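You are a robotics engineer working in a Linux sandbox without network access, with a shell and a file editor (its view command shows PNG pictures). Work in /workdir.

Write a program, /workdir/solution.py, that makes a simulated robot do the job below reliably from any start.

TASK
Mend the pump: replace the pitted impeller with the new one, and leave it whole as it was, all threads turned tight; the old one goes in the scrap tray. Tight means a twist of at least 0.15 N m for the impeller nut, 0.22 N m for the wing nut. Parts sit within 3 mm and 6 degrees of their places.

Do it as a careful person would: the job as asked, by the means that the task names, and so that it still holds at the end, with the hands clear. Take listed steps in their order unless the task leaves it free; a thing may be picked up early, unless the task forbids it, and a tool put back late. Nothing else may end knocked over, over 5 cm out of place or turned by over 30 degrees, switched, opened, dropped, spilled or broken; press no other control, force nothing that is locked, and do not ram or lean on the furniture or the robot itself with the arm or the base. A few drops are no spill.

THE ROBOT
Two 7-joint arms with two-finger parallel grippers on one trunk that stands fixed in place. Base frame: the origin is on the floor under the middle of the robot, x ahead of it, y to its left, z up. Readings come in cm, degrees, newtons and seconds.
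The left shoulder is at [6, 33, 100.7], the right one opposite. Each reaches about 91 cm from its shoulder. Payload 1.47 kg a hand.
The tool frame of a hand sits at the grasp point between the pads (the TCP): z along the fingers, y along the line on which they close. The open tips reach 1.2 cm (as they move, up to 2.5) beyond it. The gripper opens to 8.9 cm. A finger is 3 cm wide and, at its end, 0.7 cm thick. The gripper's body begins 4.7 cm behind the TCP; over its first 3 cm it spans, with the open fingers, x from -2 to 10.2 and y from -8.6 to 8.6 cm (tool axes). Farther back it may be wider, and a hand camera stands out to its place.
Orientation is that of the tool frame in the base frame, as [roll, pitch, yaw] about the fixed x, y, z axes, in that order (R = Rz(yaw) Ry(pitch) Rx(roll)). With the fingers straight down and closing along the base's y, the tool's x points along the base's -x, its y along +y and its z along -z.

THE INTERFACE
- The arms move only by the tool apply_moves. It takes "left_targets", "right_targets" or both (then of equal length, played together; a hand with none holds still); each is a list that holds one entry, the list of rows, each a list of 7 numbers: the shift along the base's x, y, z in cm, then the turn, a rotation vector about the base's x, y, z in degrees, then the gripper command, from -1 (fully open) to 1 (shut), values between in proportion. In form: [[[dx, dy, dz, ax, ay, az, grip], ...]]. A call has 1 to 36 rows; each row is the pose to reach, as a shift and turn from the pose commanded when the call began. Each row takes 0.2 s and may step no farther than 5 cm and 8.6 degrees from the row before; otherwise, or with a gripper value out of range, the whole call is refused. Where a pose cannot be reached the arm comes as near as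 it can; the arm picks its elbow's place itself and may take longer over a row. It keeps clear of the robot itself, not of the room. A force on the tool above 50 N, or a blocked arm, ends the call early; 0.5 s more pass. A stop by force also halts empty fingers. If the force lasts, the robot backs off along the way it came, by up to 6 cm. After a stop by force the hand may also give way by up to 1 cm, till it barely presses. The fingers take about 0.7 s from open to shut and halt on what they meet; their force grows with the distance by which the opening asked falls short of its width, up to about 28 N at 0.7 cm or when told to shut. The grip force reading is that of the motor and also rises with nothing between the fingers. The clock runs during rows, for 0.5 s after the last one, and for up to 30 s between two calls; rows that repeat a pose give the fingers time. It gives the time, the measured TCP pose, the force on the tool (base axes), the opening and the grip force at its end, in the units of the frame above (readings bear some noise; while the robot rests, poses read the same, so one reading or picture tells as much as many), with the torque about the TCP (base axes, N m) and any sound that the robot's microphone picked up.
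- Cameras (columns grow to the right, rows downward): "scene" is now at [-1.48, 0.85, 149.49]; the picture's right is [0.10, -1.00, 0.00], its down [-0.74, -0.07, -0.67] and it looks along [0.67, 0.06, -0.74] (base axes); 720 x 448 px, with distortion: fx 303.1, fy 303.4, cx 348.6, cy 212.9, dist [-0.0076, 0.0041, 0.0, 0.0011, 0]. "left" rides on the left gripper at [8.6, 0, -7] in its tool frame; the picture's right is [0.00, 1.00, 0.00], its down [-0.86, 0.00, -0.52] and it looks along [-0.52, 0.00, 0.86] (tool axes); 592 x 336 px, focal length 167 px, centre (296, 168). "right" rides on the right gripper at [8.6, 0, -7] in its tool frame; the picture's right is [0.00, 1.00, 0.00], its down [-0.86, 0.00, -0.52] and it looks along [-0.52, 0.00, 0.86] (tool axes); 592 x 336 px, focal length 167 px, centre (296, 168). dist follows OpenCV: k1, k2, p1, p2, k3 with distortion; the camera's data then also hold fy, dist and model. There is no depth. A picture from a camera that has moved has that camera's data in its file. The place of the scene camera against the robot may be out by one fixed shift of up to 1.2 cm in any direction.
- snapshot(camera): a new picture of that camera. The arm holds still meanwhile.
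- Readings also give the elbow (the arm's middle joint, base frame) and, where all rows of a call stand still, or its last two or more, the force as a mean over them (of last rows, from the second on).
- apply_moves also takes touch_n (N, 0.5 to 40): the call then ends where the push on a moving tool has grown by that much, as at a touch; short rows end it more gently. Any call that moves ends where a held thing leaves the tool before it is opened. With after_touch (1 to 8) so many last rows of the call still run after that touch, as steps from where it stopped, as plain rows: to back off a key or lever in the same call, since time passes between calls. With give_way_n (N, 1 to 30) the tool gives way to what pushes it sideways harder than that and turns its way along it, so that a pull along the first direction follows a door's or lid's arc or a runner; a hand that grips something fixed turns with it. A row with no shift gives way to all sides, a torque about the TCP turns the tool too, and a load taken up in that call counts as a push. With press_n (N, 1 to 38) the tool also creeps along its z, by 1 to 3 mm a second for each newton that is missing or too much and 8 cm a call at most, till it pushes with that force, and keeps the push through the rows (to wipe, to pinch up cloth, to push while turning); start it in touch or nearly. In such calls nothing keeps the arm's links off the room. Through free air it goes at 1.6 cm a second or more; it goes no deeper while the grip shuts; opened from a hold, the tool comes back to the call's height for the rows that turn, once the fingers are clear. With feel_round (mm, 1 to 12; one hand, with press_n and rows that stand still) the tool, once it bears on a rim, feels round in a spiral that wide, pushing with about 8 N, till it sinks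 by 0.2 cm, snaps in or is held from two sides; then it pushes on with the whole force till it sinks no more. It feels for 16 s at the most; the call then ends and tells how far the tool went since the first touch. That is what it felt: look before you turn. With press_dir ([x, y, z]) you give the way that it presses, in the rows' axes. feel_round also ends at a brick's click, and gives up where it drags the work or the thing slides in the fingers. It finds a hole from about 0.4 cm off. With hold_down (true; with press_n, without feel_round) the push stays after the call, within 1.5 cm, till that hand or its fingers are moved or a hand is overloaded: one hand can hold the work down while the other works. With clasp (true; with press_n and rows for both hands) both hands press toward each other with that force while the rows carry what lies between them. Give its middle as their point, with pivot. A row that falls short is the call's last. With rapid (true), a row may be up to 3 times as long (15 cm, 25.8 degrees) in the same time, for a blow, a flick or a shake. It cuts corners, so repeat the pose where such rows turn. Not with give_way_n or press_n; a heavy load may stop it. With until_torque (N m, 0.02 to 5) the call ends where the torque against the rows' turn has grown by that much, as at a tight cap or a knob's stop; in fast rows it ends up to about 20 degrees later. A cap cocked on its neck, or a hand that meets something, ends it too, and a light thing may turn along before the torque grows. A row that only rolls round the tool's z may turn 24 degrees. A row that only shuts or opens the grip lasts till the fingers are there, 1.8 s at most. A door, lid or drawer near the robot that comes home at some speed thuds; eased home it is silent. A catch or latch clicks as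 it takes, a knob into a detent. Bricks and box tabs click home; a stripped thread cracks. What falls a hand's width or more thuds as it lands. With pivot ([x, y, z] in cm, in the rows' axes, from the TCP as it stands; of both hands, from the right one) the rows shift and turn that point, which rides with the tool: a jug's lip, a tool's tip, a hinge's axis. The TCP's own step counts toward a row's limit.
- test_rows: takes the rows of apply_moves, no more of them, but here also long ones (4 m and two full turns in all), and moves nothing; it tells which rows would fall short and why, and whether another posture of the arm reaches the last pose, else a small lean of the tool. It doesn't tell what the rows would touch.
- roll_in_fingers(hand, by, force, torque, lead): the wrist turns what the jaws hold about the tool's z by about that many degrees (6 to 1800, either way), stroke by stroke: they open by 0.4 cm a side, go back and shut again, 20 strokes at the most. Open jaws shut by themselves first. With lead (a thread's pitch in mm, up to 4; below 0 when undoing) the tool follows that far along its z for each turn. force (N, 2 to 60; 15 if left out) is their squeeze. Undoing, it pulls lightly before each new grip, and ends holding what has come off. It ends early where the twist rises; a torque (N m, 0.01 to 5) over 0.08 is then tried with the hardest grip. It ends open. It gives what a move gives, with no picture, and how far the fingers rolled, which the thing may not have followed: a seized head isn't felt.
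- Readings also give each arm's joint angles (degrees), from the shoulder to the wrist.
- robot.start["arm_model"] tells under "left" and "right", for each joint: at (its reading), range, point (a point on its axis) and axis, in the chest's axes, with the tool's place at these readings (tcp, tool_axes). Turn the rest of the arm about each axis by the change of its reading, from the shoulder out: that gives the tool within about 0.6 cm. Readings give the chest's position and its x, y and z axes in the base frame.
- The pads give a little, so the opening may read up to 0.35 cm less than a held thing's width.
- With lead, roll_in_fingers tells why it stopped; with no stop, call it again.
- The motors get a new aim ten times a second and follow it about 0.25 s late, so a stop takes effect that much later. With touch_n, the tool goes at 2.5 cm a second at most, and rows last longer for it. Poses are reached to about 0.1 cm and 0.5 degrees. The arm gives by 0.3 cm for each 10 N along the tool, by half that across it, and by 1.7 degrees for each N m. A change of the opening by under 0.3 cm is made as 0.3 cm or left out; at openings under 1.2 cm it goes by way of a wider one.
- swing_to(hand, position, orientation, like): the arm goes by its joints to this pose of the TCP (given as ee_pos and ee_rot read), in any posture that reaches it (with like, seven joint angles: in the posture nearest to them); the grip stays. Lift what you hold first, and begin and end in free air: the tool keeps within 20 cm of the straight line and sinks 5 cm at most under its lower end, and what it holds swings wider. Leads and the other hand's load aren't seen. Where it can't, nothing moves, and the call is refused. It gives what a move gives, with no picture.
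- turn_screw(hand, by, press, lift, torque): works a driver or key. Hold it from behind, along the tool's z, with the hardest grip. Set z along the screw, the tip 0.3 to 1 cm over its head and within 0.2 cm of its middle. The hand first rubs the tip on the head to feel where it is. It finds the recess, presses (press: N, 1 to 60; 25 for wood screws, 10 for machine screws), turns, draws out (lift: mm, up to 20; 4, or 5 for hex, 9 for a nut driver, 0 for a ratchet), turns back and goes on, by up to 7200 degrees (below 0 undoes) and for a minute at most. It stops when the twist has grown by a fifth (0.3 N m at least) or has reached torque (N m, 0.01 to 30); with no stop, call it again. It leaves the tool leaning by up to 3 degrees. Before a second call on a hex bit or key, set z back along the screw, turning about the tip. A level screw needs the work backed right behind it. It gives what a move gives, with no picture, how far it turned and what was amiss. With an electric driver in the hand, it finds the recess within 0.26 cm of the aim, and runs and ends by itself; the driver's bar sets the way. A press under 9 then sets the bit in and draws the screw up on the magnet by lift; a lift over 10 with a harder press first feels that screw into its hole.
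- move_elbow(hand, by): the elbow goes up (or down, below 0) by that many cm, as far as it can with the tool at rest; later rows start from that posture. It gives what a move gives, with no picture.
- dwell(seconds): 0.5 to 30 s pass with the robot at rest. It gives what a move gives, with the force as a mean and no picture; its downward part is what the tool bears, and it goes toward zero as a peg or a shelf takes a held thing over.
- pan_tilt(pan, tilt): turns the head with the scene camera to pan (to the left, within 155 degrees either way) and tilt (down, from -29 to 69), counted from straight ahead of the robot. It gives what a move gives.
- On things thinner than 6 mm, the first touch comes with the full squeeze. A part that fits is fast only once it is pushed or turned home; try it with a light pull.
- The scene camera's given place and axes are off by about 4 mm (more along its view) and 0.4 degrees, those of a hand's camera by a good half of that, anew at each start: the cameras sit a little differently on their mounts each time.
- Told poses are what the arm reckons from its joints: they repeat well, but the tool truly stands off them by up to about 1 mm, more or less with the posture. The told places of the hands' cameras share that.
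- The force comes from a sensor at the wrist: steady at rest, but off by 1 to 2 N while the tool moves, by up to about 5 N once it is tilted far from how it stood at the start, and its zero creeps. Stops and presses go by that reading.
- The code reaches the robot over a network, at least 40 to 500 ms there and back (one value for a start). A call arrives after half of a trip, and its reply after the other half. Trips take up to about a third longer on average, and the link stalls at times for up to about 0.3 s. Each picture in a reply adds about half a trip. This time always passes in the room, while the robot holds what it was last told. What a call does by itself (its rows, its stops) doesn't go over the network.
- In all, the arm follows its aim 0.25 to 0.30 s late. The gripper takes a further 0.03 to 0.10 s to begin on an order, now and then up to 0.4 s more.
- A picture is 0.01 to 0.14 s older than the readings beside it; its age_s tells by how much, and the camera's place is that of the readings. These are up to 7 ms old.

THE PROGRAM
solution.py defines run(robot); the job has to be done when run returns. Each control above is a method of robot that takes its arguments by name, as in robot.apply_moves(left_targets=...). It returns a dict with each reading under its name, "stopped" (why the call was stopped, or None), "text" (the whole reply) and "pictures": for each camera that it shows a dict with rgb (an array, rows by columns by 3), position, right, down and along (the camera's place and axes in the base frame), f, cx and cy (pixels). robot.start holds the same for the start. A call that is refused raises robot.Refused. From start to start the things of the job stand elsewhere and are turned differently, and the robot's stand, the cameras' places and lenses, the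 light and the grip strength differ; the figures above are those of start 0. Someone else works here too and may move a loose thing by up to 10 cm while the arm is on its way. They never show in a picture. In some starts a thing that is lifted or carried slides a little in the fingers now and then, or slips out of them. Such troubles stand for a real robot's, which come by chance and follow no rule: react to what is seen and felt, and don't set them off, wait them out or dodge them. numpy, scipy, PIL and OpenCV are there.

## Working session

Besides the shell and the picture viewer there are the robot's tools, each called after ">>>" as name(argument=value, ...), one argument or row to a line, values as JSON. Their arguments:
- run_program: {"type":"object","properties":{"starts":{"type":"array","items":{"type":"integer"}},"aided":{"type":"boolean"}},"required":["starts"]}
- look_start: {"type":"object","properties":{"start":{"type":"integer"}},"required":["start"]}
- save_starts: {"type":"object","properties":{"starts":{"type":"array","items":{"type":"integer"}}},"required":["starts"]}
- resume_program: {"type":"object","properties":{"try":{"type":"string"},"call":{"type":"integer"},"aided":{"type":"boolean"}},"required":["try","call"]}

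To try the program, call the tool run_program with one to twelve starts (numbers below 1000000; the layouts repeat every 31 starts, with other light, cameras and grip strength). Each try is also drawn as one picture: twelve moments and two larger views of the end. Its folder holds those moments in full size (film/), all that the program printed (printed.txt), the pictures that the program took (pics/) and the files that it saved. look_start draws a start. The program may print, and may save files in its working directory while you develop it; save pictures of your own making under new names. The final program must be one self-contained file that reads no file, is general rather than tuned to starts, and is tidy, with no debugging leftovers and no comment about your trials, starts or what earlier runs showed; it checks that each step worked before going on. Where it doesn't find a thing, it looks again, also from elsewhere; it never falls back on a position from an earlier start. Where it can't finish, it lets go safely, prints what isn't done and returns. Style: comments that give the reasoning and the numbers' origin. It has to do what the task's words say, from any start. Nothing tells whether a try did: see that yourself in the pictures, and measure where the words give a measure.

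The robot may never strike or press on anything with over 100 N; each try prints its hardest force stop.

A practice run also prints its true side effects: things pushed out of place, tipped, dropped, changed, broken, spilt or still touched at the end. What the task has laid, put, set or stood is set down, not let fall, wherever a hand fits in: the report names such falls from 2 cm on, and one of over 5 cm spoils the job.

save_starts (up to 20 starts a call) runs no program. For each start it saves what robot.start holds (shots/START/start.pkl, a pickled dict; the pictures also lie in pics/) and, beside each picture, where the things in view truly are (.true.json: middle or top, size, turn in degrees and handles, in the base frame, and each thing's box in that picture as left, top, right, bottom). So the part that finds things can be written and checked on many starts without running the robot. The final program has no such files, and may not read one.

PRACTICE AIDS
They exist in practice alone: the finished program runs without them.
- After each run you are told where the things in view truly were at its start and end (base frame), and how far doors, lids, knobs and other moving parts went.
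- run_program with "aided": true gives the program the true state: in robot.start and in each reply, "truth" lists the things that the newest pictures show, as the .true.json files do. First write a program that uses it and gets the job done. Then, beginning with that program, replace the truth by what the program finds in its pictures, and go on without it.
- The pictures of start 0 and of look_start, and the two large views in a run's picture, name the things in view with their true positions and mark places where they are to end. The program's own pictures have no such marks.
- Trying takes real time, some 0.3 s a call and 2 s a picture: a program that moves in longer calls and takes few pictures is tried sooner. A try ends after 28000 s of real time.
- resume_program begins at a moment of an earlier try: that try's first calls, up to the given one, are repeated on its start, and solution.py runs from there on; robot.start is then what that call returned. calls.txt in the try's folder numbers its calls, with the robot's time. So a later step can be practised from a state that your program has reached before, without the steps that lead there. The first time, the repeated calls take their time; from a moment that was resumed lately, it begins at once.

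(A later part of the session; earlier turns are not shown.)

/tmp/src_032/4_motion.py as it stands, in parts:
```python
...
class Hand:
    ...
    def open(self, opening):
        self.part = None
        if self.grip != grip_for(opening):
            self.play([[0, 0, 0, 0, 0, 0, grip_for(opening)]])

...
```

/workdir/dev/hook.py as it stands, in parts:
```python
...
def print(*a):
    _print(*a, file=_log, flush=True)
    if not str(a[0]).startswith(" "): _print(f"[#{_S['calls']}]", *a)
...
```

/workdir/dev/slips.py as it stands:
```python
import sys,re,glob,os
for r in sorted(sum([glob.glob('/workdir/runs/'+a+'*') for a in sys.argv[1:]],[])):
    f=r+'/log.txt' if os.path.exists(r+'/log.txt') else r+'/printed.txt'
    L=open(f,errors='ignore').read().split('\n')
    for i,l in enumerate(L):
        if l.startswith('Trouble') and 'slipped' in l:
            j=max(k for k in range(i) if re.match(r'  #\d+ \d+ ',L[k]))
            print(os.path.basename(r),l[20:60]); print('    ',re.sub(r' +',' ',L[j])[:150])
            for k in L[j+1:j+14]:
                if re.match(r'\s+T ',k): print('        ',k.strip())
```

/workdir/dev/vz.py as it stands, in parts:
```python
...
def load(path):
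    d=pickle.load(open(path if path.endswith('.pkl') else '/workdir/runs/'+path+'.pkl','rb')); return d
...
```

>>> run_program(
  starts=[41,32,33,60,61,0,2,9,11,7,10,13],
  aided=true,
)

```text
start 41: the program ran to its end; ended at 1008 s after 424 calls; force stops 0; side effects: none; picture: runs/032_start41/film.png
truly, at the start (base frame, cm): new impeller middle [68.6, -24.9, 75.3], turned -157.0 degrees; pump cover middle [68.0, 10.0, 83.2], turned -90.0 degrees; wing nut middle [68.0, 16.8, 83.4], turned -90.0 degrees; wing nut middle [68.0, 3.2, 83.4], turned -90.0 degrees; scrap tray top [62.7, 24.8, 74.4], turned -12.0 degrees; scrap tray middle [62.7, 24.8, 75.5], turned -12.0 degrees
truly, at the end (base frame, cm): pump cover middle [68.0, 9.9, 83.2], turned -90.0 degrees; impeller nut middle [68.0, 10.0, 83.2], turned -57.0 degrees; wing nut middle [68.0, 16.8, 83.4], turned 87.0 degrees; wing nut middle [68.0, 3.2, 83.4], turned 74.0 degrees; pitted impeller middle [62.6, 24.6, 75.7], turned -151.0 degrees; scrap tray top [62.7, 24.8, 74.4], turned -12.0 degrees; scrap tray middle [62.7, 24.8, 75.5], turned -12.0 degrees
[#424] The pump is mended.
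[#424] END t 1007.8

start 32: the program ran to its end; ended at 1230 s after 529 calls; force stops 0; side effects: none; picture: runs/032_start32/film.png
truly, at the start (base frame, cm): new impeller middle [72.8, -17.4, 75.3], turned 173.0 degrees; pump cover middle [68.0, 10.0, 83.2], turned -90.0 degrees; wing nut middle [68.0, 16.8, 83.4], turned -90.0 degrees; wing nut middle [68.0, 3.2, 83.4], turned -90.0 degrees; scrap tray top [63.6, 30.2, 74.4], turned -115.0 degrees; scrap tray middle [63.6, 30.2, 75.5], turned -115.0 degrees
truly, at the end (base frame, cm): pump cover middle [68.1, 10.0, 83.2], turned -90.0 degrees; impeller nut middle [68.0, 10.0, 83.2], turned 57.0 degrees; wing nut middle [68.0, 16.8, 83.4], turned 84.0 degrees; wing nut middle [68.0, 3.2, 83.4], turned 74.0 degrees; pitted impeller middle [63.6, 30.0, 75.7], turned -90.0 degrees; scrap tray top [63.6, 30.2, 74.4], turned -115.0 degrees; scrap tray middle [63.6, 30.2, 75.5], turned -115.0 degrees
[#226] Trouble in the step 'tighten the impeller nut': it slipped out of the fingers.
[#529] The pump is mended.
[#529] END t 1230.0

start 33: the program ran to its end; ended at 1138 s after 436 calls; force stops 0; side effects: none; picture: runs/032_start33/film.png
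truly, at the start (base frame, cm): new impeller middle [67.2, -23.6, 75.3], turned 14.0 degrees; pump cover middle [68.0, 0.0, 83.2], turned -90.0 degrees; wing nut middle [68.0, 6.8, 83.4], turned -90.0 degrees; wing nut middle [68.0, -6.8, 83.4], turned -90.0 degrees; scrap tray top [61.7, 19.3, 74.4], turned -55.0 degrees; scrap tray middle [61.7, 19.3, 75.5], turned -55.0 degrees
truly, at the end (base frame, cm): pump cover middle [68.1, 0.0, 83.2], turned -90.0 degrees; impeller nut middle [68.0, 0.0, 83.2], turned -64.0 degrees; wing nut middle [68.0, 6.8, 83.4], turned 78.0 degrees; wing nut middle [68.0, -6.8, 83.4], turned 120.0 degrees; pitted impeller middle [61.5, 19.0, 75.7], turned -75.0 degrees; scrap tray top [61.7, 19.3, 74.4], turned -55.0 degrees; scrap tray middle [61.7, 19.3, 75.5], turned -55.0 degrees
[#436] The pump is mended.
[#436] END t 1138.0

start 60: the program ran to its end; ended at 1103 s after 470 calls; force stops 0; side effects: none; picture: runs/032_start60/film.png
truly, at the start (base frame, cm): new impeller middle [58.0, -4.3, 75.3], turned -69.0 degrees; pump cover middle [68.0, -5.0, 83.2], turned -90.0 degrees; wing nut middle [68.0, 1.8, 83.4], turned -90.0 degrees; wing nut middle [68.0, -11.8, 83.4], turned -90.0 degrees; scrap tray top [66.9, 21.2, 74.4], turned -52.0 degrees
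truly, at the end (base frame, cm): pump cover middle [68.0, -5.0, 83.2], turned 90.0 degrees; wing nut middle [68.0, 1.8, 83.4], turned -110.0 degrees; wing nut middle [68.0, -11.8, 83.4], turned 116.0 degrees; pitted impeller middle [67.0, 21.2, 75.7], turned 176.0 degrees; scrap tray top [66.9, 21.2, 74.4], turned -52.0 degrees; scrap tray middle [66.9, 21.2, 75.5], turned -52.0 degrees
[#111] Trouble in the step 'take off a wing nut': it slipped out of the fingers.
[#147] Trouble in the step 'take off the cover': it slipped out of the fingers.
[#470] The pump is mended.
[#470] END t 1102.9

start 61: the program ran to its end; ended at 1052 s after 413 calls; force stops 0; side effects: none; picture: runs/032_start61/film.png
truly, at the start (base frame, cm): new impeller middle [63.8, -26.5, 75.3], turned -54.0 degrees; pump cover middle [68.0, 0.0, 83.2], turned -90.0 degrees; wing nut middle [68.0, 6.8, 83.4], turned -90.0 degrees; wing nut middle [68.0, -6.8, 83.4], turned -90.0 degrees; scrap tray top [69.5, 17.0, 74.4], turned -114.0 degrees; scrap tray middle [69.5, 17.0, 75.5], turned -114.0 degrees
truly, at the end (base frame, cm): pump cover middle [68.1, 0.0, 83.2], turned -90.0 degrees; wing nut middle [68.0, 6.8, 83.4], turned 73.0 degrees; wing nut middle [68.0, -6.8, 83.4], turned 118.0 degrees; pitted impeller middle [69.4, 17.0, 75.7], turned -90.0 degrees; scrap tray top [69.5, 17.0, 74.4], turned -114.0 degrees
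[#413] The pump is mended.
[#413] END t 1051.7

start 0: the program ran to its end; ended at 1182 s after 470 calls; force stops 0; side effects: none; picture: runs/032_start0/film.png
truly, at the start (base frame, cm): new impeller middle [58.0, -19.8, 75.3], turned -58.0 degrees; pump cover middle [68.0, 5.0, 83.2], turned -90.0 degrees; wing nut middle [68.0, 11.8, 83.4], turned -90.0 degrees; wing nut middle [68.0, -1.8, 83.4], turned -90.0 degrees; scrap tray top [64.1, 23.8, 74.4], turned -69.0 degrees; scrap tray middle [64.1, 23.8, 75.5], turned -69.0 degrees
truly, at the end (base frame, cm): pump cover middle [68.1, 5.0, 83.2], turned -90.0 degrees; impeller nut middle [68.0, 5.0, 83.2], turned -51.0 degrees; wing nut middle [68.0, 11.8, 83.4], turned 84.0 degrees; wing nut middle [68.0, -1.8, 83.4], turned 124.0 degrees; pitted impeller middle [64.0, 23.7, 75.7], turned -96.0 degrees; scrap tray top [64.1, 23.8, 74.4], turned -69.0 degrees; scrap tray middle [64.1, 23.8, 75.5], turned -69.0 degrees
[#200] Trouble in the step 'fit the new impeller': it slipped out of the fingers.
[#470] The pump is mended.
[#470] END t 1181.3

start 2: the program ran to its end; ended at 1057 s after 433 calls; force stops 0; side effects: none; picture: runs/032_start2/film.png
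truly, at the start (base frame, cm): new impeller middle [67.2, -23.6, 75.3], turned 14.0 degrees; pump cover middle [68.0, 0.0, 83.2], turned -90.0 degrees; impeller nut middle [68.0, 0.0, 83.2], turned -90.0 degrees; wing nut middle [68.0, 6.8, 83.4], turned -90.0 degrees; wing nut middle [68.0, -6.8, 83.4], turned -90.0 degrees; scrap tray top [61.7, 19.3, 74.4], turned -55.0 degrees
truly, at the end (base frame, cm): pump cover middle [68.1, 0.0, 83.2], turned -90.0 degrees; impeller nut middle [68.0, 0.0, 83.2], turned -57.0 degrees; wing nut middle [68.0, 6.8, 83.4], turned 80.0 degrees; wing nut middle [68.0, -6.8, 83.4], turned 121.0 degrees; pitted impeller middle [61.8, 19.3, 75.7], turned -90.0 degrees; scrap tray top [61.7, 19.3, 74.4], turned -55.0 degrees; scrap tray middle [61.7, 19.3, 75.5], turned -55.0 degrees
[#433] The pump is mended.
[#433] END t 1056.5

start 9: the program ran to its end; ended at 1136 s after 460 calls; force stops 0; side effects: none; picture: runs/032_start9/film.png
truly, at the start (base frame, cm): new impeller middle [57.4, -2.0, 75.3], turned -79.0 degrees; pump cover middle [68.0, 0.0, 83.2], turned -90.0 degrees; wing nut middle [68.0, 6.8, 83.4], turned -90.0 degrees; wing nut middle [68.0, -6.8, 83.4], turned -90.0 degrees; scrap tray top [71.5, 26.8, 74.4], turned -124.0 degrees
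truly, at the end (base frame, cm): pump cover middle [68.1, 0.0, 83.2], turned -90.0 degrees; wing nut middle [68.0, 6.8, 83.4], turned 79.0 degrees; wing nut middle [68.0, -6.8, 83.4], turned 120.0 degrees; pitted impeller middle [71.7, 27.2, 75.7], turned -89.0 degrees; scrap tray top [71.5, 26.8, 74.4], turned -124.0 degrees; scrap tray middle [71.5, 26.8, 75.5], turned -124.0 degrees
[#174] Trouble in the step 'put the pitted impeller in the scrap tray': it has shifted in the fingers.
[#326] Trouble in the step 'tighten a wing nut': it slipped out of the fingers.
[#460] The pump is mended.
[#460] END t 1136.3

start 11: the program ran to its end; ended at 1242 s after 473 calls; force stops 0; side effects: none; picture: runs/032_start11/film.png
truly, at the start (base frame, cm): new impeller middle [56.0, -6.5, 75.3], turned -6.0 degrees; pump cover middle [68.0, 0.0, 83.2], turned -90.0 degrees; impeller nut middle [68.0, 0.0, 83.2], turned -90.0 degrees; wing nut middle [68.0, 6.8, 83.4], turned -90.0 degrees; wing nut middle [68.0, -6.8, 83.4], turned -90.0 degrees; scrap tray top [68.0, 20.0, 74.4], turned -143.0 degrees; scrap tray middle [68.0, 20.0, 75.5], turned -143.0 degrees
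truly, at the end (base frame, cm): pump cover middle [68.1, 0.0, 83.2], turned -90.0 degrees; impeller nut middle [68.0, 0.0, 83.2], turned -35.0 degrees; wing nut middle [68.0, 6.8, 83.4], turned 81.0 degrees; wing nut middle [68.0, -6.8, 83.4], turned -57.0 degrees; pitted impeller middle [68.0, 20.0, 75.7], turned -90.0 degrees; scrap tray top [68.0, 20.0, 74.4], turned -143.0 degrees; scrap tray middle [68.0, 20.0, 75.5], turned -143.0 degrees
[#323] Trouble in the step 'tighten a wing nut': it slipped out of the fingers.
[#473] The pump is mended.
[#473] END t 1241.8

start 7: the program ran to its end; ended at 1012 s after 455 calls; force stops 0; side effects: none; picture: runs/032_start7/film.png
truly, at the start (base frame, cm): new impeller middle [60.4, -11.8, 75.3], turned -15.0 degrees; pump cover middle [68.0, 0.0, 83.2], turned -90.0 degrees; wing nut middle [68.0, 6.8, 83.4], turned -90.0 degrees; wing nut middle [68.0, -6.8, 83.4], turned -90.0 degrees; scrap tray top [60.3, 15.1, 74.4], turned 17.0 degrees; scrap tray middle [60.3, 15.1, 75.5], turned 17.0 degrees
truly, at the end (base frame, cm): pump cover middle [68.1, -0.1, 83.2], turned -90.0 degrees; impeller nut middle [68.0, 0.0, 83.2], turned 30.0 degrees; wing nut middle [68.0, 6.8, 83.4], turned 80.0 degrees; wing nut middle [68.0, -6.8, 83.4], turned 122.0 degrees; pitted impeller middle [60.2, 14.9, 75.7], turned -120.0 degrees; scrap tray top [60.3, 15.1, 74.4], turned 17.0 degrees; scrap tray middle [60.3, 15.1, 75.5], turned 17.0 degrees
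[#213] Trouble in the step 'tighten the impeller nut': the hand found no way to it.
[#455] The pump is mended.
[#455] END t 1012.2

start 10: the program ran to its end; ended at 1163 s after 503 calls; force stops 0; side effects: none; picture: runs/032_start10/film.png
truly, at the start (base frame, cm): new impeller middle [68.6, -24.9, 75.3], turned -157.0 degrees; pump cover middle [68.0, 10.0, 83.2], turned -90.0 degrees; wing nut middle [68.0, 16.8, 83.4], turned -90.0 degrees; wing nut middle [68.0, 3.2, 83.4], turned -90.0 degrees; scrap tray top [62.7, 24.8, 74.4], turned -12.0 degrees; scrap tray middle [62.7, 24.8, 75.5], turned -12.0 degrees
truly, at the end (base frame, cm): pump cover middle [68.0, 10.1, 83.2], turned -90.0 degrees; impeller nut middle [68.0, 10.0, 83.2], turned -64.0 degrees; wing nut middle [68.0, 16.8, 83.4], turned 88.0 degrees; wing nut middle [68.0, 3.2, 83.4], turned 74.0 degrees; pitted impeller middle [62.6, 24.6, 75.7], turned -153.0 degrees; scrap tray top [62.7, 24.8, 74.4], turned -12.0 degrees; scrap tray middle [62.7, 24.8, 75.5], turned -12.0 degrees
[#187] Trouble in the step 'fit the new impeller': it slipped out of the fingers.
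[#380] Trouble in the step 'tighten a wing nut': it slipped out of the fingers.
[#397] Trouble in the step 'tighten a wing nut': it slipped out of the fingers.
[#503] The pump is mended.
[#503] END t 1163.1

start 13: the program ran to its end; ended at 1054 s after 427 calls; force stops 0; side effects: none; picture: runs/032_start13/film.png
truly, at the start (base frame, cm): new impeller middle [56.0, -9.2, 75.3], turned 10.0 degrees; pump cover middle [68.0, -10.0, 83.2], turned -90.0 degrees; impeller nut middle [68.0, -10.0, 83.2], turned -90.0 degrees; wing nut middle [68.0, -3.2, 83.4], turned -90.0 degrees; wing nut middle [68.0, -16.8, 83.4], turned -90.0 degrees; scrap tray top [70.1, 18.6, 74.4], turned -84.0 degrees
truly, at the end (base frame, cm): pump cover middle [68.0, -10.0, 83.2], turned -90.0 degrees; wing nut middle [68.0, -3.2, 83.4], turned 127.0 degrees; wing nut middle [68.0, -16.8, 83.4], turned 113.0 degrees; pitted impeller middle [70.1, 18.4, 75.7], turned -91.0 degrees; scrap tray top [70.1, 18.6, 74.4], turned -84.0 degrees
[#427] The pump is mended.
[#427] END t 1053.7
```

```bash
cd /workdir && python3 -c "
import pickle,glob
d=pickle.load(open(sorted(glob.glob('shots/*/start.pkl'))[0],'rb')); print(d['arm_model']['left']['range'])"; n=$(grep -n "found no way" runs/032_start7/log.txt | cut -d: -f1); sed -n $((n-32)),$((n+45))p runs/032_start7/log.txt | cut -c1-200; grep "T .*nut\|T .*cover\|T new" runs/032_start7/log.txt | tail -0
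```

```text
[[-175.0, 175.0], [-116.0, 118.0], [-175.0, 175.0], [-3.0, 181.0], [-175.0, 175.0], [-95.0, 178.0], [-175.0, 175.0]]
      fit v32 NEW_IMPELLER from [68.    0.1  80.11 89.36] -> [68.    0.1  80.02 89.36] q 0.78 
      match v32 NEW_IMPELLER near [68.    0.1  81.89 89.36] r0.1 -> 0.65 [68.13 -0.02 81.89 89.36]
      fit v32 NEW_IMPELLER from [68.    0.1  81.89 89.36] -> [68.    0.1  81.7  89.36] q 0.10 
      fit v32 NEW_IMPELLER from [68.    0.1  81.7  89.36] -> [68.    0.09 80.17 89.36] q 0.87 
      match v32 NEW_IMPELLER near [68.    0.1  82.29 89.36] r0.1 -> 0.56 [68.13 -0.02 82.29 89.36]
      fit v32 NEW_IMPELLER from [68.    0.1  82.29 89.36] -> [68.    0.11 82.6  89.36] q 0.08 
      fit v32 NEW_IMPELLER from [68.    0.11 82.6  89.36] -> [68.    0.11 82.68 89.36] q 0.10 
      match v32 NEW_IMPELLER near [68.    0.1  82.69 89.36] r0.1 -> 0.46 [68.13 -0.02 82.69 89.36]
      fit v32 NEW_IMPELLER from [68.    0.1  82.69 89.36] -> [68.    0.11 82.7  89.36] q 0.11 
      fit v32 NEW_IMPELLER from [68.    0.11 82.7  89.36] -> [68.    0.11 82.7  89.36] q 0.11 
  #205 461 screw_on>fetch>pick_up>travel>rise l n2 [0.   0.   2.69 0.  ]  -> [68.02, 0.1, 89.53] [179.9, 0.1, -71.6] F[-0.1, 0.2, 0.3] Tz 0.01 w 3.77 g 0.1 q 13 -40  
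  #206 464 screw_on>fetch>pick_up>travel l n15 [-14.46  -2.21   0.   -75.  ]  -> [53.51, -2.15, 89.5] [179.9, -0.1, -146.8] F[0.2, 0.3, 0.1] Tz 0.01 w 3.79 g 0.0 q 31 -100  
  #207 466 screw_on>fetch>pick_up l n1 [0. 0. 0. 0.]  -> [53.51, -2.15, 89.51] [179.9, -0.1, -146.7] F[0.1, 0.3, 0.3] Tz 0.01 w 3.41 g 0.0 q 31 -100  
  #208 VIEW 33 screw_on>fetch>pick_up>resight
      match v33 NUT near [  53.53   -2.07   74.09 1769.99] r1.5 -> 0.71 [  53.53   -2.13   74.09 1769.99]
      fit v33 NUT from [  53.53   -2.13   74.09 1769.99] -> [  53.52   -2.13   74.09 1769.99] q 1.00 
  #209 467 screw_on>fetch>pick_up l n4 [-0.01 -0.02 -8.12  0.  ]  -> [53.44, -2.23, 81.45] [179.9, -0.1, -146.8] F[-0.2, 0.2, 0.2] Tz 0.01 w 3.41 g 0.1 q 28 -97  
            T impeller nut [54.1, -1.3] foot 74.0 yaw 152.0 tilt 0
            T impeller nut [55.8, 1.1] foot 74.0 yaw 152.0 tilt 0
  #210 VIEW 34 screw_on>fetch>pick_up>resight
      match v34 NUT near [  53.52   -2.13   74.09 1769.99] r1.5 -> 0.08 [  54.24   -0.75   74.09 1769.99]
      match v34 NUT near [  53.52   -2.13   74.09 1769.99] r13 -> 0.75 [  55.31    0.31   74.09 1769.99]
      match v34 NUT near [  55.31    0.31   74.09 1769.99] r1.5 -> 0.75 [  55.31    0.37   74.09 1769.99]
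      fit v34 NUT from [  55.31    0.37   74.09 1769.99] -> [  55.23    0.33   74.09 1769.99] q 0.73 
  #211 469 screw_on>fetch>pick_up>travel>rise l n4 [ 0.    0.    8.22 -0.  ]  -> [53.5, -2.17, 89.62] [180.0, -0.1, -146.7] F[-0.1, 0.2, -0.2] Tz 0.01 w 3.36 g 0.0 q 31 -100  
            T impeller nut [57.6, 3.5] foot 74.0 yaw 152.0 tilt 0
  #212 470 screw_on>fetch>pick_up>travel l n3 [  1.75   2.5    0.   -15.  ]  -> [55.24, 0.35, 89.65] [180.0, 0.0, -161.6] F[0.1, 0.1, 0.6] Tz 0.02 w 3.41 g 0.0 q 33 -117  
  #213 VIEW 35 screw_on>fetch>pick_up>resight
      match v35 NUT near [  55.23    0.33   74.09 1769.99] r1.5 -> 0.00 [  53.73   -0.09   74.09 1769.99]
      match v35 NUT near [  55.23    0.33   74.09 1769.99] r13 -> 0.70 [  57.51    3.5    74.09 1769.99]
      match v35 NUT near [  57.51    3.5    74.09 1769.99] r1.5 -> 0.71 [  57.51    3.5    74.09 1769.99]
      fit v35 NUT from [  57.51    3.5    74.09 1769.99] -> [  57.52    3.5    74.09 1769.99] q 1.00 
Trouble in the step 'tighten the impeller nut': the hand found no way to it.
  #214 471 let_go l n1 [0. 0. 0. 0.]  -> [55.24, 0.33, 89.66] [179.9, 0.0, -161.5] F[0.0, 0.0, 0.1] Tz 0.03 w 3.41 g 0.1 q 33 -117  
  #215 472 search>find>examine>look_round l n1 [0. 0. 0. 0.]  -> [55.24, 0.33, 89.66] [-180.0, 0.0, -161.5] F[-0.2, 0.2, 0.2] Tz 0.02 w 8.83 g 0.1 q 33 -117  
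  #216 473 search>find>examine>look_round>travel l n2 [ 0.    0.    0.41 -6.86]  -> [55.25, 0.31, 90.04] [-180.0, 0.1, -168.4] F[0.3, 0.2, 0.0] Tz 0.02 w 8.83 g 0.1 q 34 -123  
  #217 VIEW 36 search>find>examine>look_round
  #218 478 search>find>examine>look_round>travel l n18 [-0.1   0.01  0.06 90.  ]  -> [55.15, 0.32, 90.1] [179.8, -0.1, -78.4] F[0.0, 0.1, 0.1] Tz 0.02 w 8.83 g 0.1 q 19 -39  
  #219 VIEW 37 search>find>examine>look_round
  #220 482 search>find>examine>look_round>travel l n18 [ 0.06 -0.   -0.02 90.  ]  -> [55.22, 0.38, 90.07] [-180.0, 0.0, 11.6] F[-0.2, 0.5, 0.1] Tz 0.02 w 8.83 g 0.1 q 5 47  
  #221 VIEW 38 search>find>examine>look_round
  #222 486 search>find>examine>look_round>travel l n18 [-0.01 -0.04  0.01 90.  ]  -> [55.18, 0.29, 90.1] [-179.9, -0.1, 101.5] F[-0.2, 0.2, 0.1] Tz 0.01 w 8.83 g 0.0 q -9 132  
  #223 VIEW 39 search>find>examine>look_round
      match v36 TRAY near [60.21 14.93 74.09 15.  ] r3 -> 0.64 [60.21 15.27 74.09 15.  ]
      fit v36 TRAY from [60.21 15.27 74.09 15.  ] -> [60.32 15.13 74.09 16.64] q 0.66 
      match v36 impeller nut/0 near [55.25  0.4  74.09  0.  ] r13 -> 0.62 [57.52  3.57 74.09  0.  ]
      fit v36 impeller nut/0 from [57.52  3.57 74.09  0.  ] -> [57.58  3.58 74.09  0.  ] q 1.00 [ 0.03  0.08  0.01 -0.03  0.01  0.  ]
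      match v36 impeller nut/57 near [55.25  0.4  74.09  0.  ] r13 -> 0.79 [ 57.93   3.49  74.09 -30.  ]
      fit v36 impeller nut/57 from [ 57.93   3.49  74.09 -30.  ] -> [ 58.01   3.42  74.09 -27.48] q 0.76 [ 0.01 -0.01 -0.06  0.01  0.   -0.  ]
      match v36 impeller nut/57 near [55.25  0.4  74.09 90.  ] r13 -> 0.79 [57.69  4.06 74.09 75.  ]
      fit v36 impeller nut/57 from [57.69  4.06 74.09 75.  ] -> [57.72  4.05 74.09 75.09] q 0.70 [ 0.02 -0.01 -0.06  0.02  0.01  0.  ]
      match v36 impeller nut/57 near [ 55.25   0.4   74.09 180.  ] r13 -> 0.79 [ 57.2    3.49  74.09 210.  ]
      fit v36 impeller nut/57 from [ 57.2    3.49  74.09 210.  ] -> [ 57.29   3.41  74.09 213.93] q 0.61 [ 0.02 -0.   -0.07  0.01  0.01  0.  ]
      match v36 impeller nut/57 near [ 55.25   0.4   74.09 270.  ] r13 -> 0.80 [ 57.85   3.33  74.09 300.  ]
      fit v36 impeller nut/57 from [ 57.85   3.33  74.09 300.  ] -> [ 57.83   3.29  74.09 302.66] q 0.67 [ 0.02 -0.01 -0.07  0.01  0.01  0.  ]
      match v36 impeller nut/90 near [55.25  0.4  74.09  0.  ] r13 -> 0.76 [ 58.01   3.41  74.09 -30.  ]
      fit v36 impeller nut/90 from [ 58.01   3.41  74.09 -30.  ] -> [ 58.07   3.35  74.09 -30.48] q 0.75 [ 0.03 -0.01 -0.02  0.    0.01  0.  ]
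      match v36 impeller nut/90 near [55.25  0.4  74.09 90.  ] r13 -> 0.76 [57.85  4.14 74.09 60.  ]
      fit v36 impeller nut/90 from [57.85  4.14 74.09 60.  ] -> [57.84  4.06 74.09 62.49] q 0.64 [ 0.01  0.   -0.02 -0.    0.    0.  ]
      match v36 impeller nut/90 near [ 55.25   0.4   74.09 180.  ] r13 -> 0.75 [ 57.12   3.89  74.09 150.  ]
      fit v36 impeller nut/90 from [ 57.12   3.89  74.09 150.  ] -> [ 57.13   3.88  74.09 151.82] q 0.75 [ 0.03 -0.01 -0.03  0.    0.01  0.  ]
      match v36 impeller nut/90 near [ 55.25   0.4   74.09 270.  ] r13 -> 0.76 [ 57.36   3.24  74.09 240.  ]
      fit v36 impeller nut/90 from [ 57.36   3.24  74.09 240.  ] -> [ 57.34   3.18  74.09 239.9 ] q 0.69 [ 0.02 -0.02 -0.03  0.01  0.01  0.  ]
      match v36 impeller nut/180 near [55.25  0.4  74.09  0.  ] r13 -> 0.57 [57.52  3.57 74.09  0.  ]
      fit v36 impeller nut/180 from [57.52  3.57 74.09  0.  ] -> [57.61  3.63 74.09  0.  ] q 0.89 [ 0.03 -0.03  0.02  0.02  0.01  0.  ]
      match v36 impeller nut/57 near [55.25  0.4  80.49 90.  ] r13 -> 0.30 [65.81  4.79 80.49 75.  ]
      fit v36 impeller nut/57 from [65.81  4.79 80.49 75.  ] -> [65.86  4.92 80.09 82.22] q 0.25 [-0.09  0.19 -0.01 -0.04 -0.03  0.01]
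      match v36 impeller nut/57 near [ 55.25   0.4   80.49 180.  ] r13 -> 0.30 [ 65.32   4.54  80.49 150.  ]
      fit v36 impeller nut/57 from [ 65.32   4.54  80.49 150.  ] -> [ 65.49   4.77  79.93 140.74] q 0.17 [-0.01  0.32  0.03 -0.12  0.    0.01]
      match v36 impeller nut/90 near [ 55.25   0.4   80.49 270.  ] r13 -> 0.31 [ 65.97   3.81  80.49 285.  ]
      fit v36 impeller nut/90 from [ 65.97   3.81  80.49 285.  ] -> [ 66.2    3.63  80.16 282.42] q 0.27 [ 0.03  0.18  0.01 -0.06  0.01 -0.02]
      match v36 impeller nut/180 near [55.25  0.4  80.49  0.  ] r13 -> 0.31 [65.57  4.3  80.49  0.  ]
      fit v36 impeller nut/180 from [65.57  4.3  80.49  0.  ] -> [65.71  4.26 79.99  0.  ] q 0.17 [-0.01  0.24  0.   -0.08  0.01  0.  ]
  #224 497 search>find>examine>look_round>travel l n2 [ 2.37  3.24 -0.02  3.8 ]  -> [57.54, 3.53, 90.09] [-179.9, -0.2, 105.3] F[-0.2, 0.4, -0.1] Tz 0.02 w 8.83 g 0.1 q -11 132  
  #225 VIEW 40 search>find>examine>look_round
  #226 501 search>find>examine>look_round>travel l n18 [  0.01  -0.02   0.01 -90.  ]  -> [57.57, 3.54, 90.14] [-180.0, -0.1, 15.3] F[-0.1, 0.2, -0.1] Tz 0.01 w 8.83 g 0.1 q 4 46  
  #227 VIEW 41 search>find>examine>look_round
  #228 506 search>find>examine>look_round>travel l n18 [ -0.04  -0.05  -0.06 -90.  ]  -> [57.55, 3.47, 90.01] [179.9, 0.1, -74.6] F[0.3, 0.1, 0.1] Tz 0.02 w 8.83 g 0.1 q 18 -39  
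```

```bash
cd /workdir && python3 dev/slips.py 032 | cut -c1-200;  n=$(grep -n "shifted" runs/032_start9/log.txt | head -1| cut -d: -f1); sed -n $((n-8)),$((n+45))p runs/032_start9/log.txt | cut -c1-220
```

```text
032_start0 'fit the new impeller': it slipped out o
      #200 530 put_on>fetch>pick_up>rise r n3 [0. 0. 0. 0.] -> [57.78, -19.67, 88.32] [-179.9, 0.0, -54.8] F[0.9, 0.8, -0.1] Tz -0.01 w 0.0 g 22.8 q -2 69 
032_start10 'fit the new impeller': it slipped out o
      #187 449 put_on>fetch>park>set_down>travel r n3 [0. 0. 0. 0.] -> [55.02, -15.49, 89.56] [-180.0, -0.1, 126.3] F[-0.3, -0.2, 0.8] Tz 0.0 w 0.0 g 22.9 
032_start10 'tighten a wing nut': it slipped out of 
      #380 875 screw_on>fetch>pick_up>rise l n3 [0. 0. 0. 0.] -> [67.12, 40.03, 89.64] [180.0, 0.0, 81.2] F[0.2, -0.2, 0.3] Tz -0.02 w 0.0 g 22.8 q -25 66 
         T wing nut [64.6, 40.1] foot 73.4 yaw 98.0 tilt 97
032_start10 'tighten a wing nut': it slipped out of 
      #397 917 search>rescue l n3 [0. 0. 0. 0.] -> [64.16, 40.11, 80.57] [179.8, 0.1, -152.9] F[0.5, -0.1, 0.3] Tz -0.01 w 0.0 g 18.7 q 14 -153 
         T wing nut [63.5, 35.5] foot 73.3 yaw -36.0 tilt 97
032_start11 'tighten a wing nut': it slipped out of 
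      #323 844 screw_on>catch_thread>travel r n3 [0. 0. 0. 0.] -> [66.83, -11.53, 89.58] [-180.0, 0.0, 49.0] F[-0.6, -0.2, -0.2] Tz -0.01 w 0.0 g 20.5 q 23
032_start32 'tighten the impeller nut': it slipped o
      #226 496 screw_on>catch_thread>travel l n3 [0. 0. 0. 0.] -> [58.58, 2.47, 89.62] [-179.9, 0.0, -97.2] F[-0.2, -0.2, -0.1] Tz 0.0 w 0.0 g 22.8 q 7 -64
032_start60 'take off a wing nut': it slipped out of
      #111 291 take_off>lift_off>rise l n3 [0. 0. 0. 0.] -> [67.95, 1.83, 89.45] [180.0, 0.0, 89.9] F[-0.1, -0.1, 0.2] Tz 0.0 w 0.0 g 21.5 q -23 110 
032_start60 'take off the cover': it slipped out of 
      #147 352 take_off>park>set_down>travel r n3 [0. 0. 0. 0.] -> [68.58, -38.06, 89.53] [179.9, -0.2, 0.1] F[0.0, 0.5, 0.4] Tz -0.02 w 0.0 g 22.6 q -3 -6
032_start9 'tighten a wing nut': it slipped out of 
      #326 796 screw_on>fetch>pick_up>rise r n3 [0. 0. 0. 0.] -> [65.47, -17.03, 88.66] [179.8, 0.0, -67.8] F[-0.1, 0.6, -0.4] Tz 0.0 w 0.0 g 22.7 q -4 82 
      fit v25 OLD_IMPELLER from [67.95  0.08 82.69 89.94] -> [67.95  0.08 82.37 89.94] q 0.09 
      fit v25 OLD_IMPELLER from [67.95  0.08 82.37 89.94] -> [67.96  0.08 82.   89.94] q 0.16 
  #170 441 scrap>lift_off>grasp_on_pump l n1 [ 0.03  0.06 -2.55  0.  ]  -> [68.07, 0.01, 86.99] [-179.9, 0.0, 32.2] F[0.2, 0.7, -0.6] Tz -0.03 w 3.76 g 0.1 q -4 59  
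  #171 444 scrap>lift_off>grasp_on_pump l n8 [ 0.   0.  -3.5  0. ] {'touch_n': 6} -> [68.03, 0.01, 83.59] [-179.9, 0.0, 32.2] F[0.2, 0.3, -0.5] Tz -0.02 w 3.76 g 0.1 q -4 59  
  #172 445 scrap>lift_off>grasp_on_pump l n1 [0. 0. 0. 0.]  -> [68.04, 0.0, 83.58] [180.0, 0.0, 32.2] F[0.2, 0.1, -0.4] Tz -0.02 w 2.2 g 27.8 q -4 59  
  #173 446 scrap>lift_off l n9 [0.   0.   3.85 0.  ] {'touch_n': 20} -> [68.07, 0.0, 85.21] [-179.9, 0.0, 32.2] F[2.5, -1.1, -1.0] Tz -0.04 w 0.75 g 28.3 q -4 59 stopped in row 6 (left hand): the held thing left the tool
            T pitted impeller [68.0, 0.0] foot 79.8 yaw -89.0 tilt 0
  #174 448 scrap>lift_off l n3 [0. 0. 0. 0.]  -> [68.07, -0.01, 85.21] [-179.9, 0.0, 32.2] F[0.9, 0.1, -0.4] Tz 0.0 w 0.75 g 28.3 q -4 59  
Trouble in the step 'put the pitted impeller in the scrap tray': it has shifted in the fingers.
  #175 450 let_go>park>rise l n2 [0.   0.   4.36 0.  ]  -> [68.11, -0.03, 85.21] [-178.7, 0.5, 32.4] F[4.2, -0.8, -0.4] Tz -0.1 w 0.75 g 27.8 q -4 59 stopped in row 2 (left hand): the arm was blocked (hand on something o
  #176 451 let_go l n36 [ 0.  0. -9.  0.] {'touch_n': 5} -> [68.12, -0.04, 85.21] [-178.6, 0.6, 32.4] F[-0.7, 1.2, -0.1] Tz -0.04 w 0.75 g 28.6 q -4 59 stopped in row 4 (left hand): the force on the tool changed by as mu
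  #177 452 let_go l n1 [0. 0. 0. 0.]  -> [67.99, -0.04, 85.23] [-178.6, 0.6, 32.4] F[0.3, 0.3, -0.6] Tz -0.03 w 3.83 g 0.0 q -4 59  
  #178 454 let_go>rise l n2 [ 0.    0.    4.36 -0.  ]  -> [68.07, 0.07, 89.52] [-179.7, 0.6, 32.3] F[0.1, 0.4, -0.5] Tz -0.03 w 3.83 g 0.0 q -4 59  
  #179 455 search>find>travel l n1 [0. 0. 0. 0.]  -> [68.03, 0.04, 89.63] [-179.9, 0.1, 32.3] F[0.0, 0.4, -0.5] Tz -0.03 w 3.83 g 0.0 q -4 59  
  #180 456 search>find l n1 [0. 0. 0. 0.]  -> [68.04, 0.0, 89.59] [180.0, 0.1, 32.3] F[0.3, 0.1, -0.4] Tz -0.03 w 8.88 g 0.1 q -4 59  
  #181 VIEW 26 search>find
      match v26 OLD_IMPELLER near [67.95  0.08 79.89 89.94] r0.1 -> 0.82 [67.82 -0.05 79.89 89.94]
      fit v26 OLD_IMPELLER from [67.95  0.08 79.89 89.94] -> [67.96  0.08 80.   89.94] q 0.61 
      fit v26 OLD_IMPELLER from [67.96  0.08 80.   89.94] -> [67.96  0.08 80.01 89.94] q 0.62 
      match v26 OLD_IMPELLER near [67.95  0.08 80.29 89.94] r0.1 -> 0.83 [67.95  0.08 80.29 89.94]
      fit v26 OLD_IMPELLER from [67.95  0.08 80.29 89.94] -> [67.96  0.08 80.03 89.94] q 0.61 
      fit v26 OLD_IMPELLER from [67.96  0.08 80.03 89.94] -> [67.97  0.08 80.02 89.94] q 0.62 
      match v26 OLD_IMPELLER near [67.95  0.08 80.69 89.94] r0.1 -> 0.80 [68.07  0.2  80.69 89.94]
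      fit v26 OLD_IMPELLER from [67.95  0.08 80.69 89.94] -> [67.96  0.08 80.07 89.94] q 0.58 
      fit v26 OLD_IMPELLER from [67.96  0.08 80.07 89.94] -> [67.97  0.08 80.02 89.94] q 0.62 
      match v26 OLD_IMPELLER near [67.95  0.08 81.09 89.94] r0.1 -> 0.76 [68.07  0.2  81.09 89.94]
      fit v26 OLD_IMPELLER from [67.95  0.08 81.09 89.94] -> [67.96  0.08 80.14 89.94] q 0.57 
      fit v26 OLD_IMPELLER from [67.96  0.08 80.14 89.94] -> [67.97  0.09 80.03 89.94] q 0.62 
      match v26 OLD_IMPELLER near [67.95  0.08 81.49 89.94] r0.1 -> 0.69 [68.07  0.2  81.49 89.94]
      fit v26 OLD_IMPELLER from [67.95  0.08 81.49 89.94] -> [67.96  0.09 80.26 89.94] q 0.44 
      fit v26 OLD_IMPELLER from [67.96  0.09 80.26 89.94] -> [67.97  0.09 80.04 89.94] q 0.61 
      match v26 OLD_IMPELLER near [67.95  0.08 81.89 89.94] r0.1 -> 0.62 [68.07  0.2  81.89 89.94]
      fit v26 OLD_IMPELLER from [67.95  0.08 81.89 89.94] -> [67.96  0.09 80.4  89.94] q 0.32 
      fit v26 OLD_IMPELLER from [67.96  0.09 80.4  89.94] -> [67.98  0.09 80.06 89.94] q 0.61 
      match v26 OLD_IMPELLER near [67.95  0.08 82.29 89.94] r0.1 -> 0.55 [68.07  0.2  82.29 89.94]
      fit v26 OLD_IMPELLER from [67.95  0.08 82.29 89.94] -> [67.95  0.08 81.9  89.94] q 0.10 
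      fit v26 OLD_IMPELLER from [67.95  0.08 81.9  89.94] -> [67.97  0.09 80.41 89.94] q 0.31 
      match v26 OLD_IMPELLER near [67.95  0.08 82.69 89.94] r0.1 -> 0.48 [68.07  0.2  82.69 89.94]
      fit v26 OLD_IMPELLER from [67.95  0.08 82.69 89.94] -> [67.95  0.08 82.35 89.94] q 0.06 
      fit v26 OLD_IMPELLER from [67.95  0.08 82.35 89.94] -> [67.96  0.08 81.96 89.94] q 0.12 
  #182 458 scrap>lift_off>grasp_on_pump>travel l n1 [-0.05  0.01 -0.   -0.38]  -> [67.92, -0.04, 89.55] [-180.0, 0.1, 31.8] F[0.2, 0.4, -0.5] Tz -0.03 w 8.88 g 0.1 q -4 59  
  #183 459 scrap>lift_off>grasp_on_pump l n1 [0. 0. 0. 0.]  -> [67.93, -0.01, 89.56] [-179.9, 0.1, 31.8] F[0.2, 0.4, -0.4] Tz -0.03 w 3.76 g 0.1 q -4 59  
  #184 VIEW 27 scrap>lift_off>grasp_on_pump
      match v27 OLD_IMPELLER near [67.95  0.08 79.89 89.94] r0.1 -> 0.83 [67.82  0.08 79.89 89.94]
      fit v27 OLD_IMPELLER from [67.95  0.08 79.89 89.94] -> [67.95  0.09 79.95 89.94] q 0.59 
      fit v27 OLD_IMPELLER from [67.95  0.09 79.95 89.94] -> [67.96  0.09 79.97 89.94] q 0.59 
      match v27 OLD_IMPELLER near [67.95  0.08 80.29 89.94] r0.1 -> 0.83 [67.95  0.08 80.29 89.94]
      fit v27 OLD_IMPELLER from [67.95  0.08 80.29 89.94] -> [67.95  0.09 80.   89.94] q 0.59 
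      fit v27 OLD_IMPELLER from [67.95  0.09 80.   89.94] -> [67.96  0.1  79.98 89.94] q 0.60 
      match v27 OLD_IMPELLER near [67.95  0.08 80.69 89.94] r0.1 -> 0.80 [68.07  0.2  80.69 89.94]
      fit v27 OLD_IMPELLER from [67.95  0.08 80.69 89.94] -> [67.96  0.09 80.06 89.94] q 0.60 
      fit v27 OLD_IMPELLER from [67.96  0.09 80.06 89.94] -> [67.96  0.1  79.99 89.94] q 0.61 
      match v27 OLD_IMPELLER near [67.95  0.08 81.09 89.94] r0.1 -> 0.76 [68.07  0.2  81.09 89.94]
      fit v27 OLD_IMPELLER from [67.95  0.08 81.09 89.94] -> [67.96  0.09 80.14 89.94] q 0.58 
```

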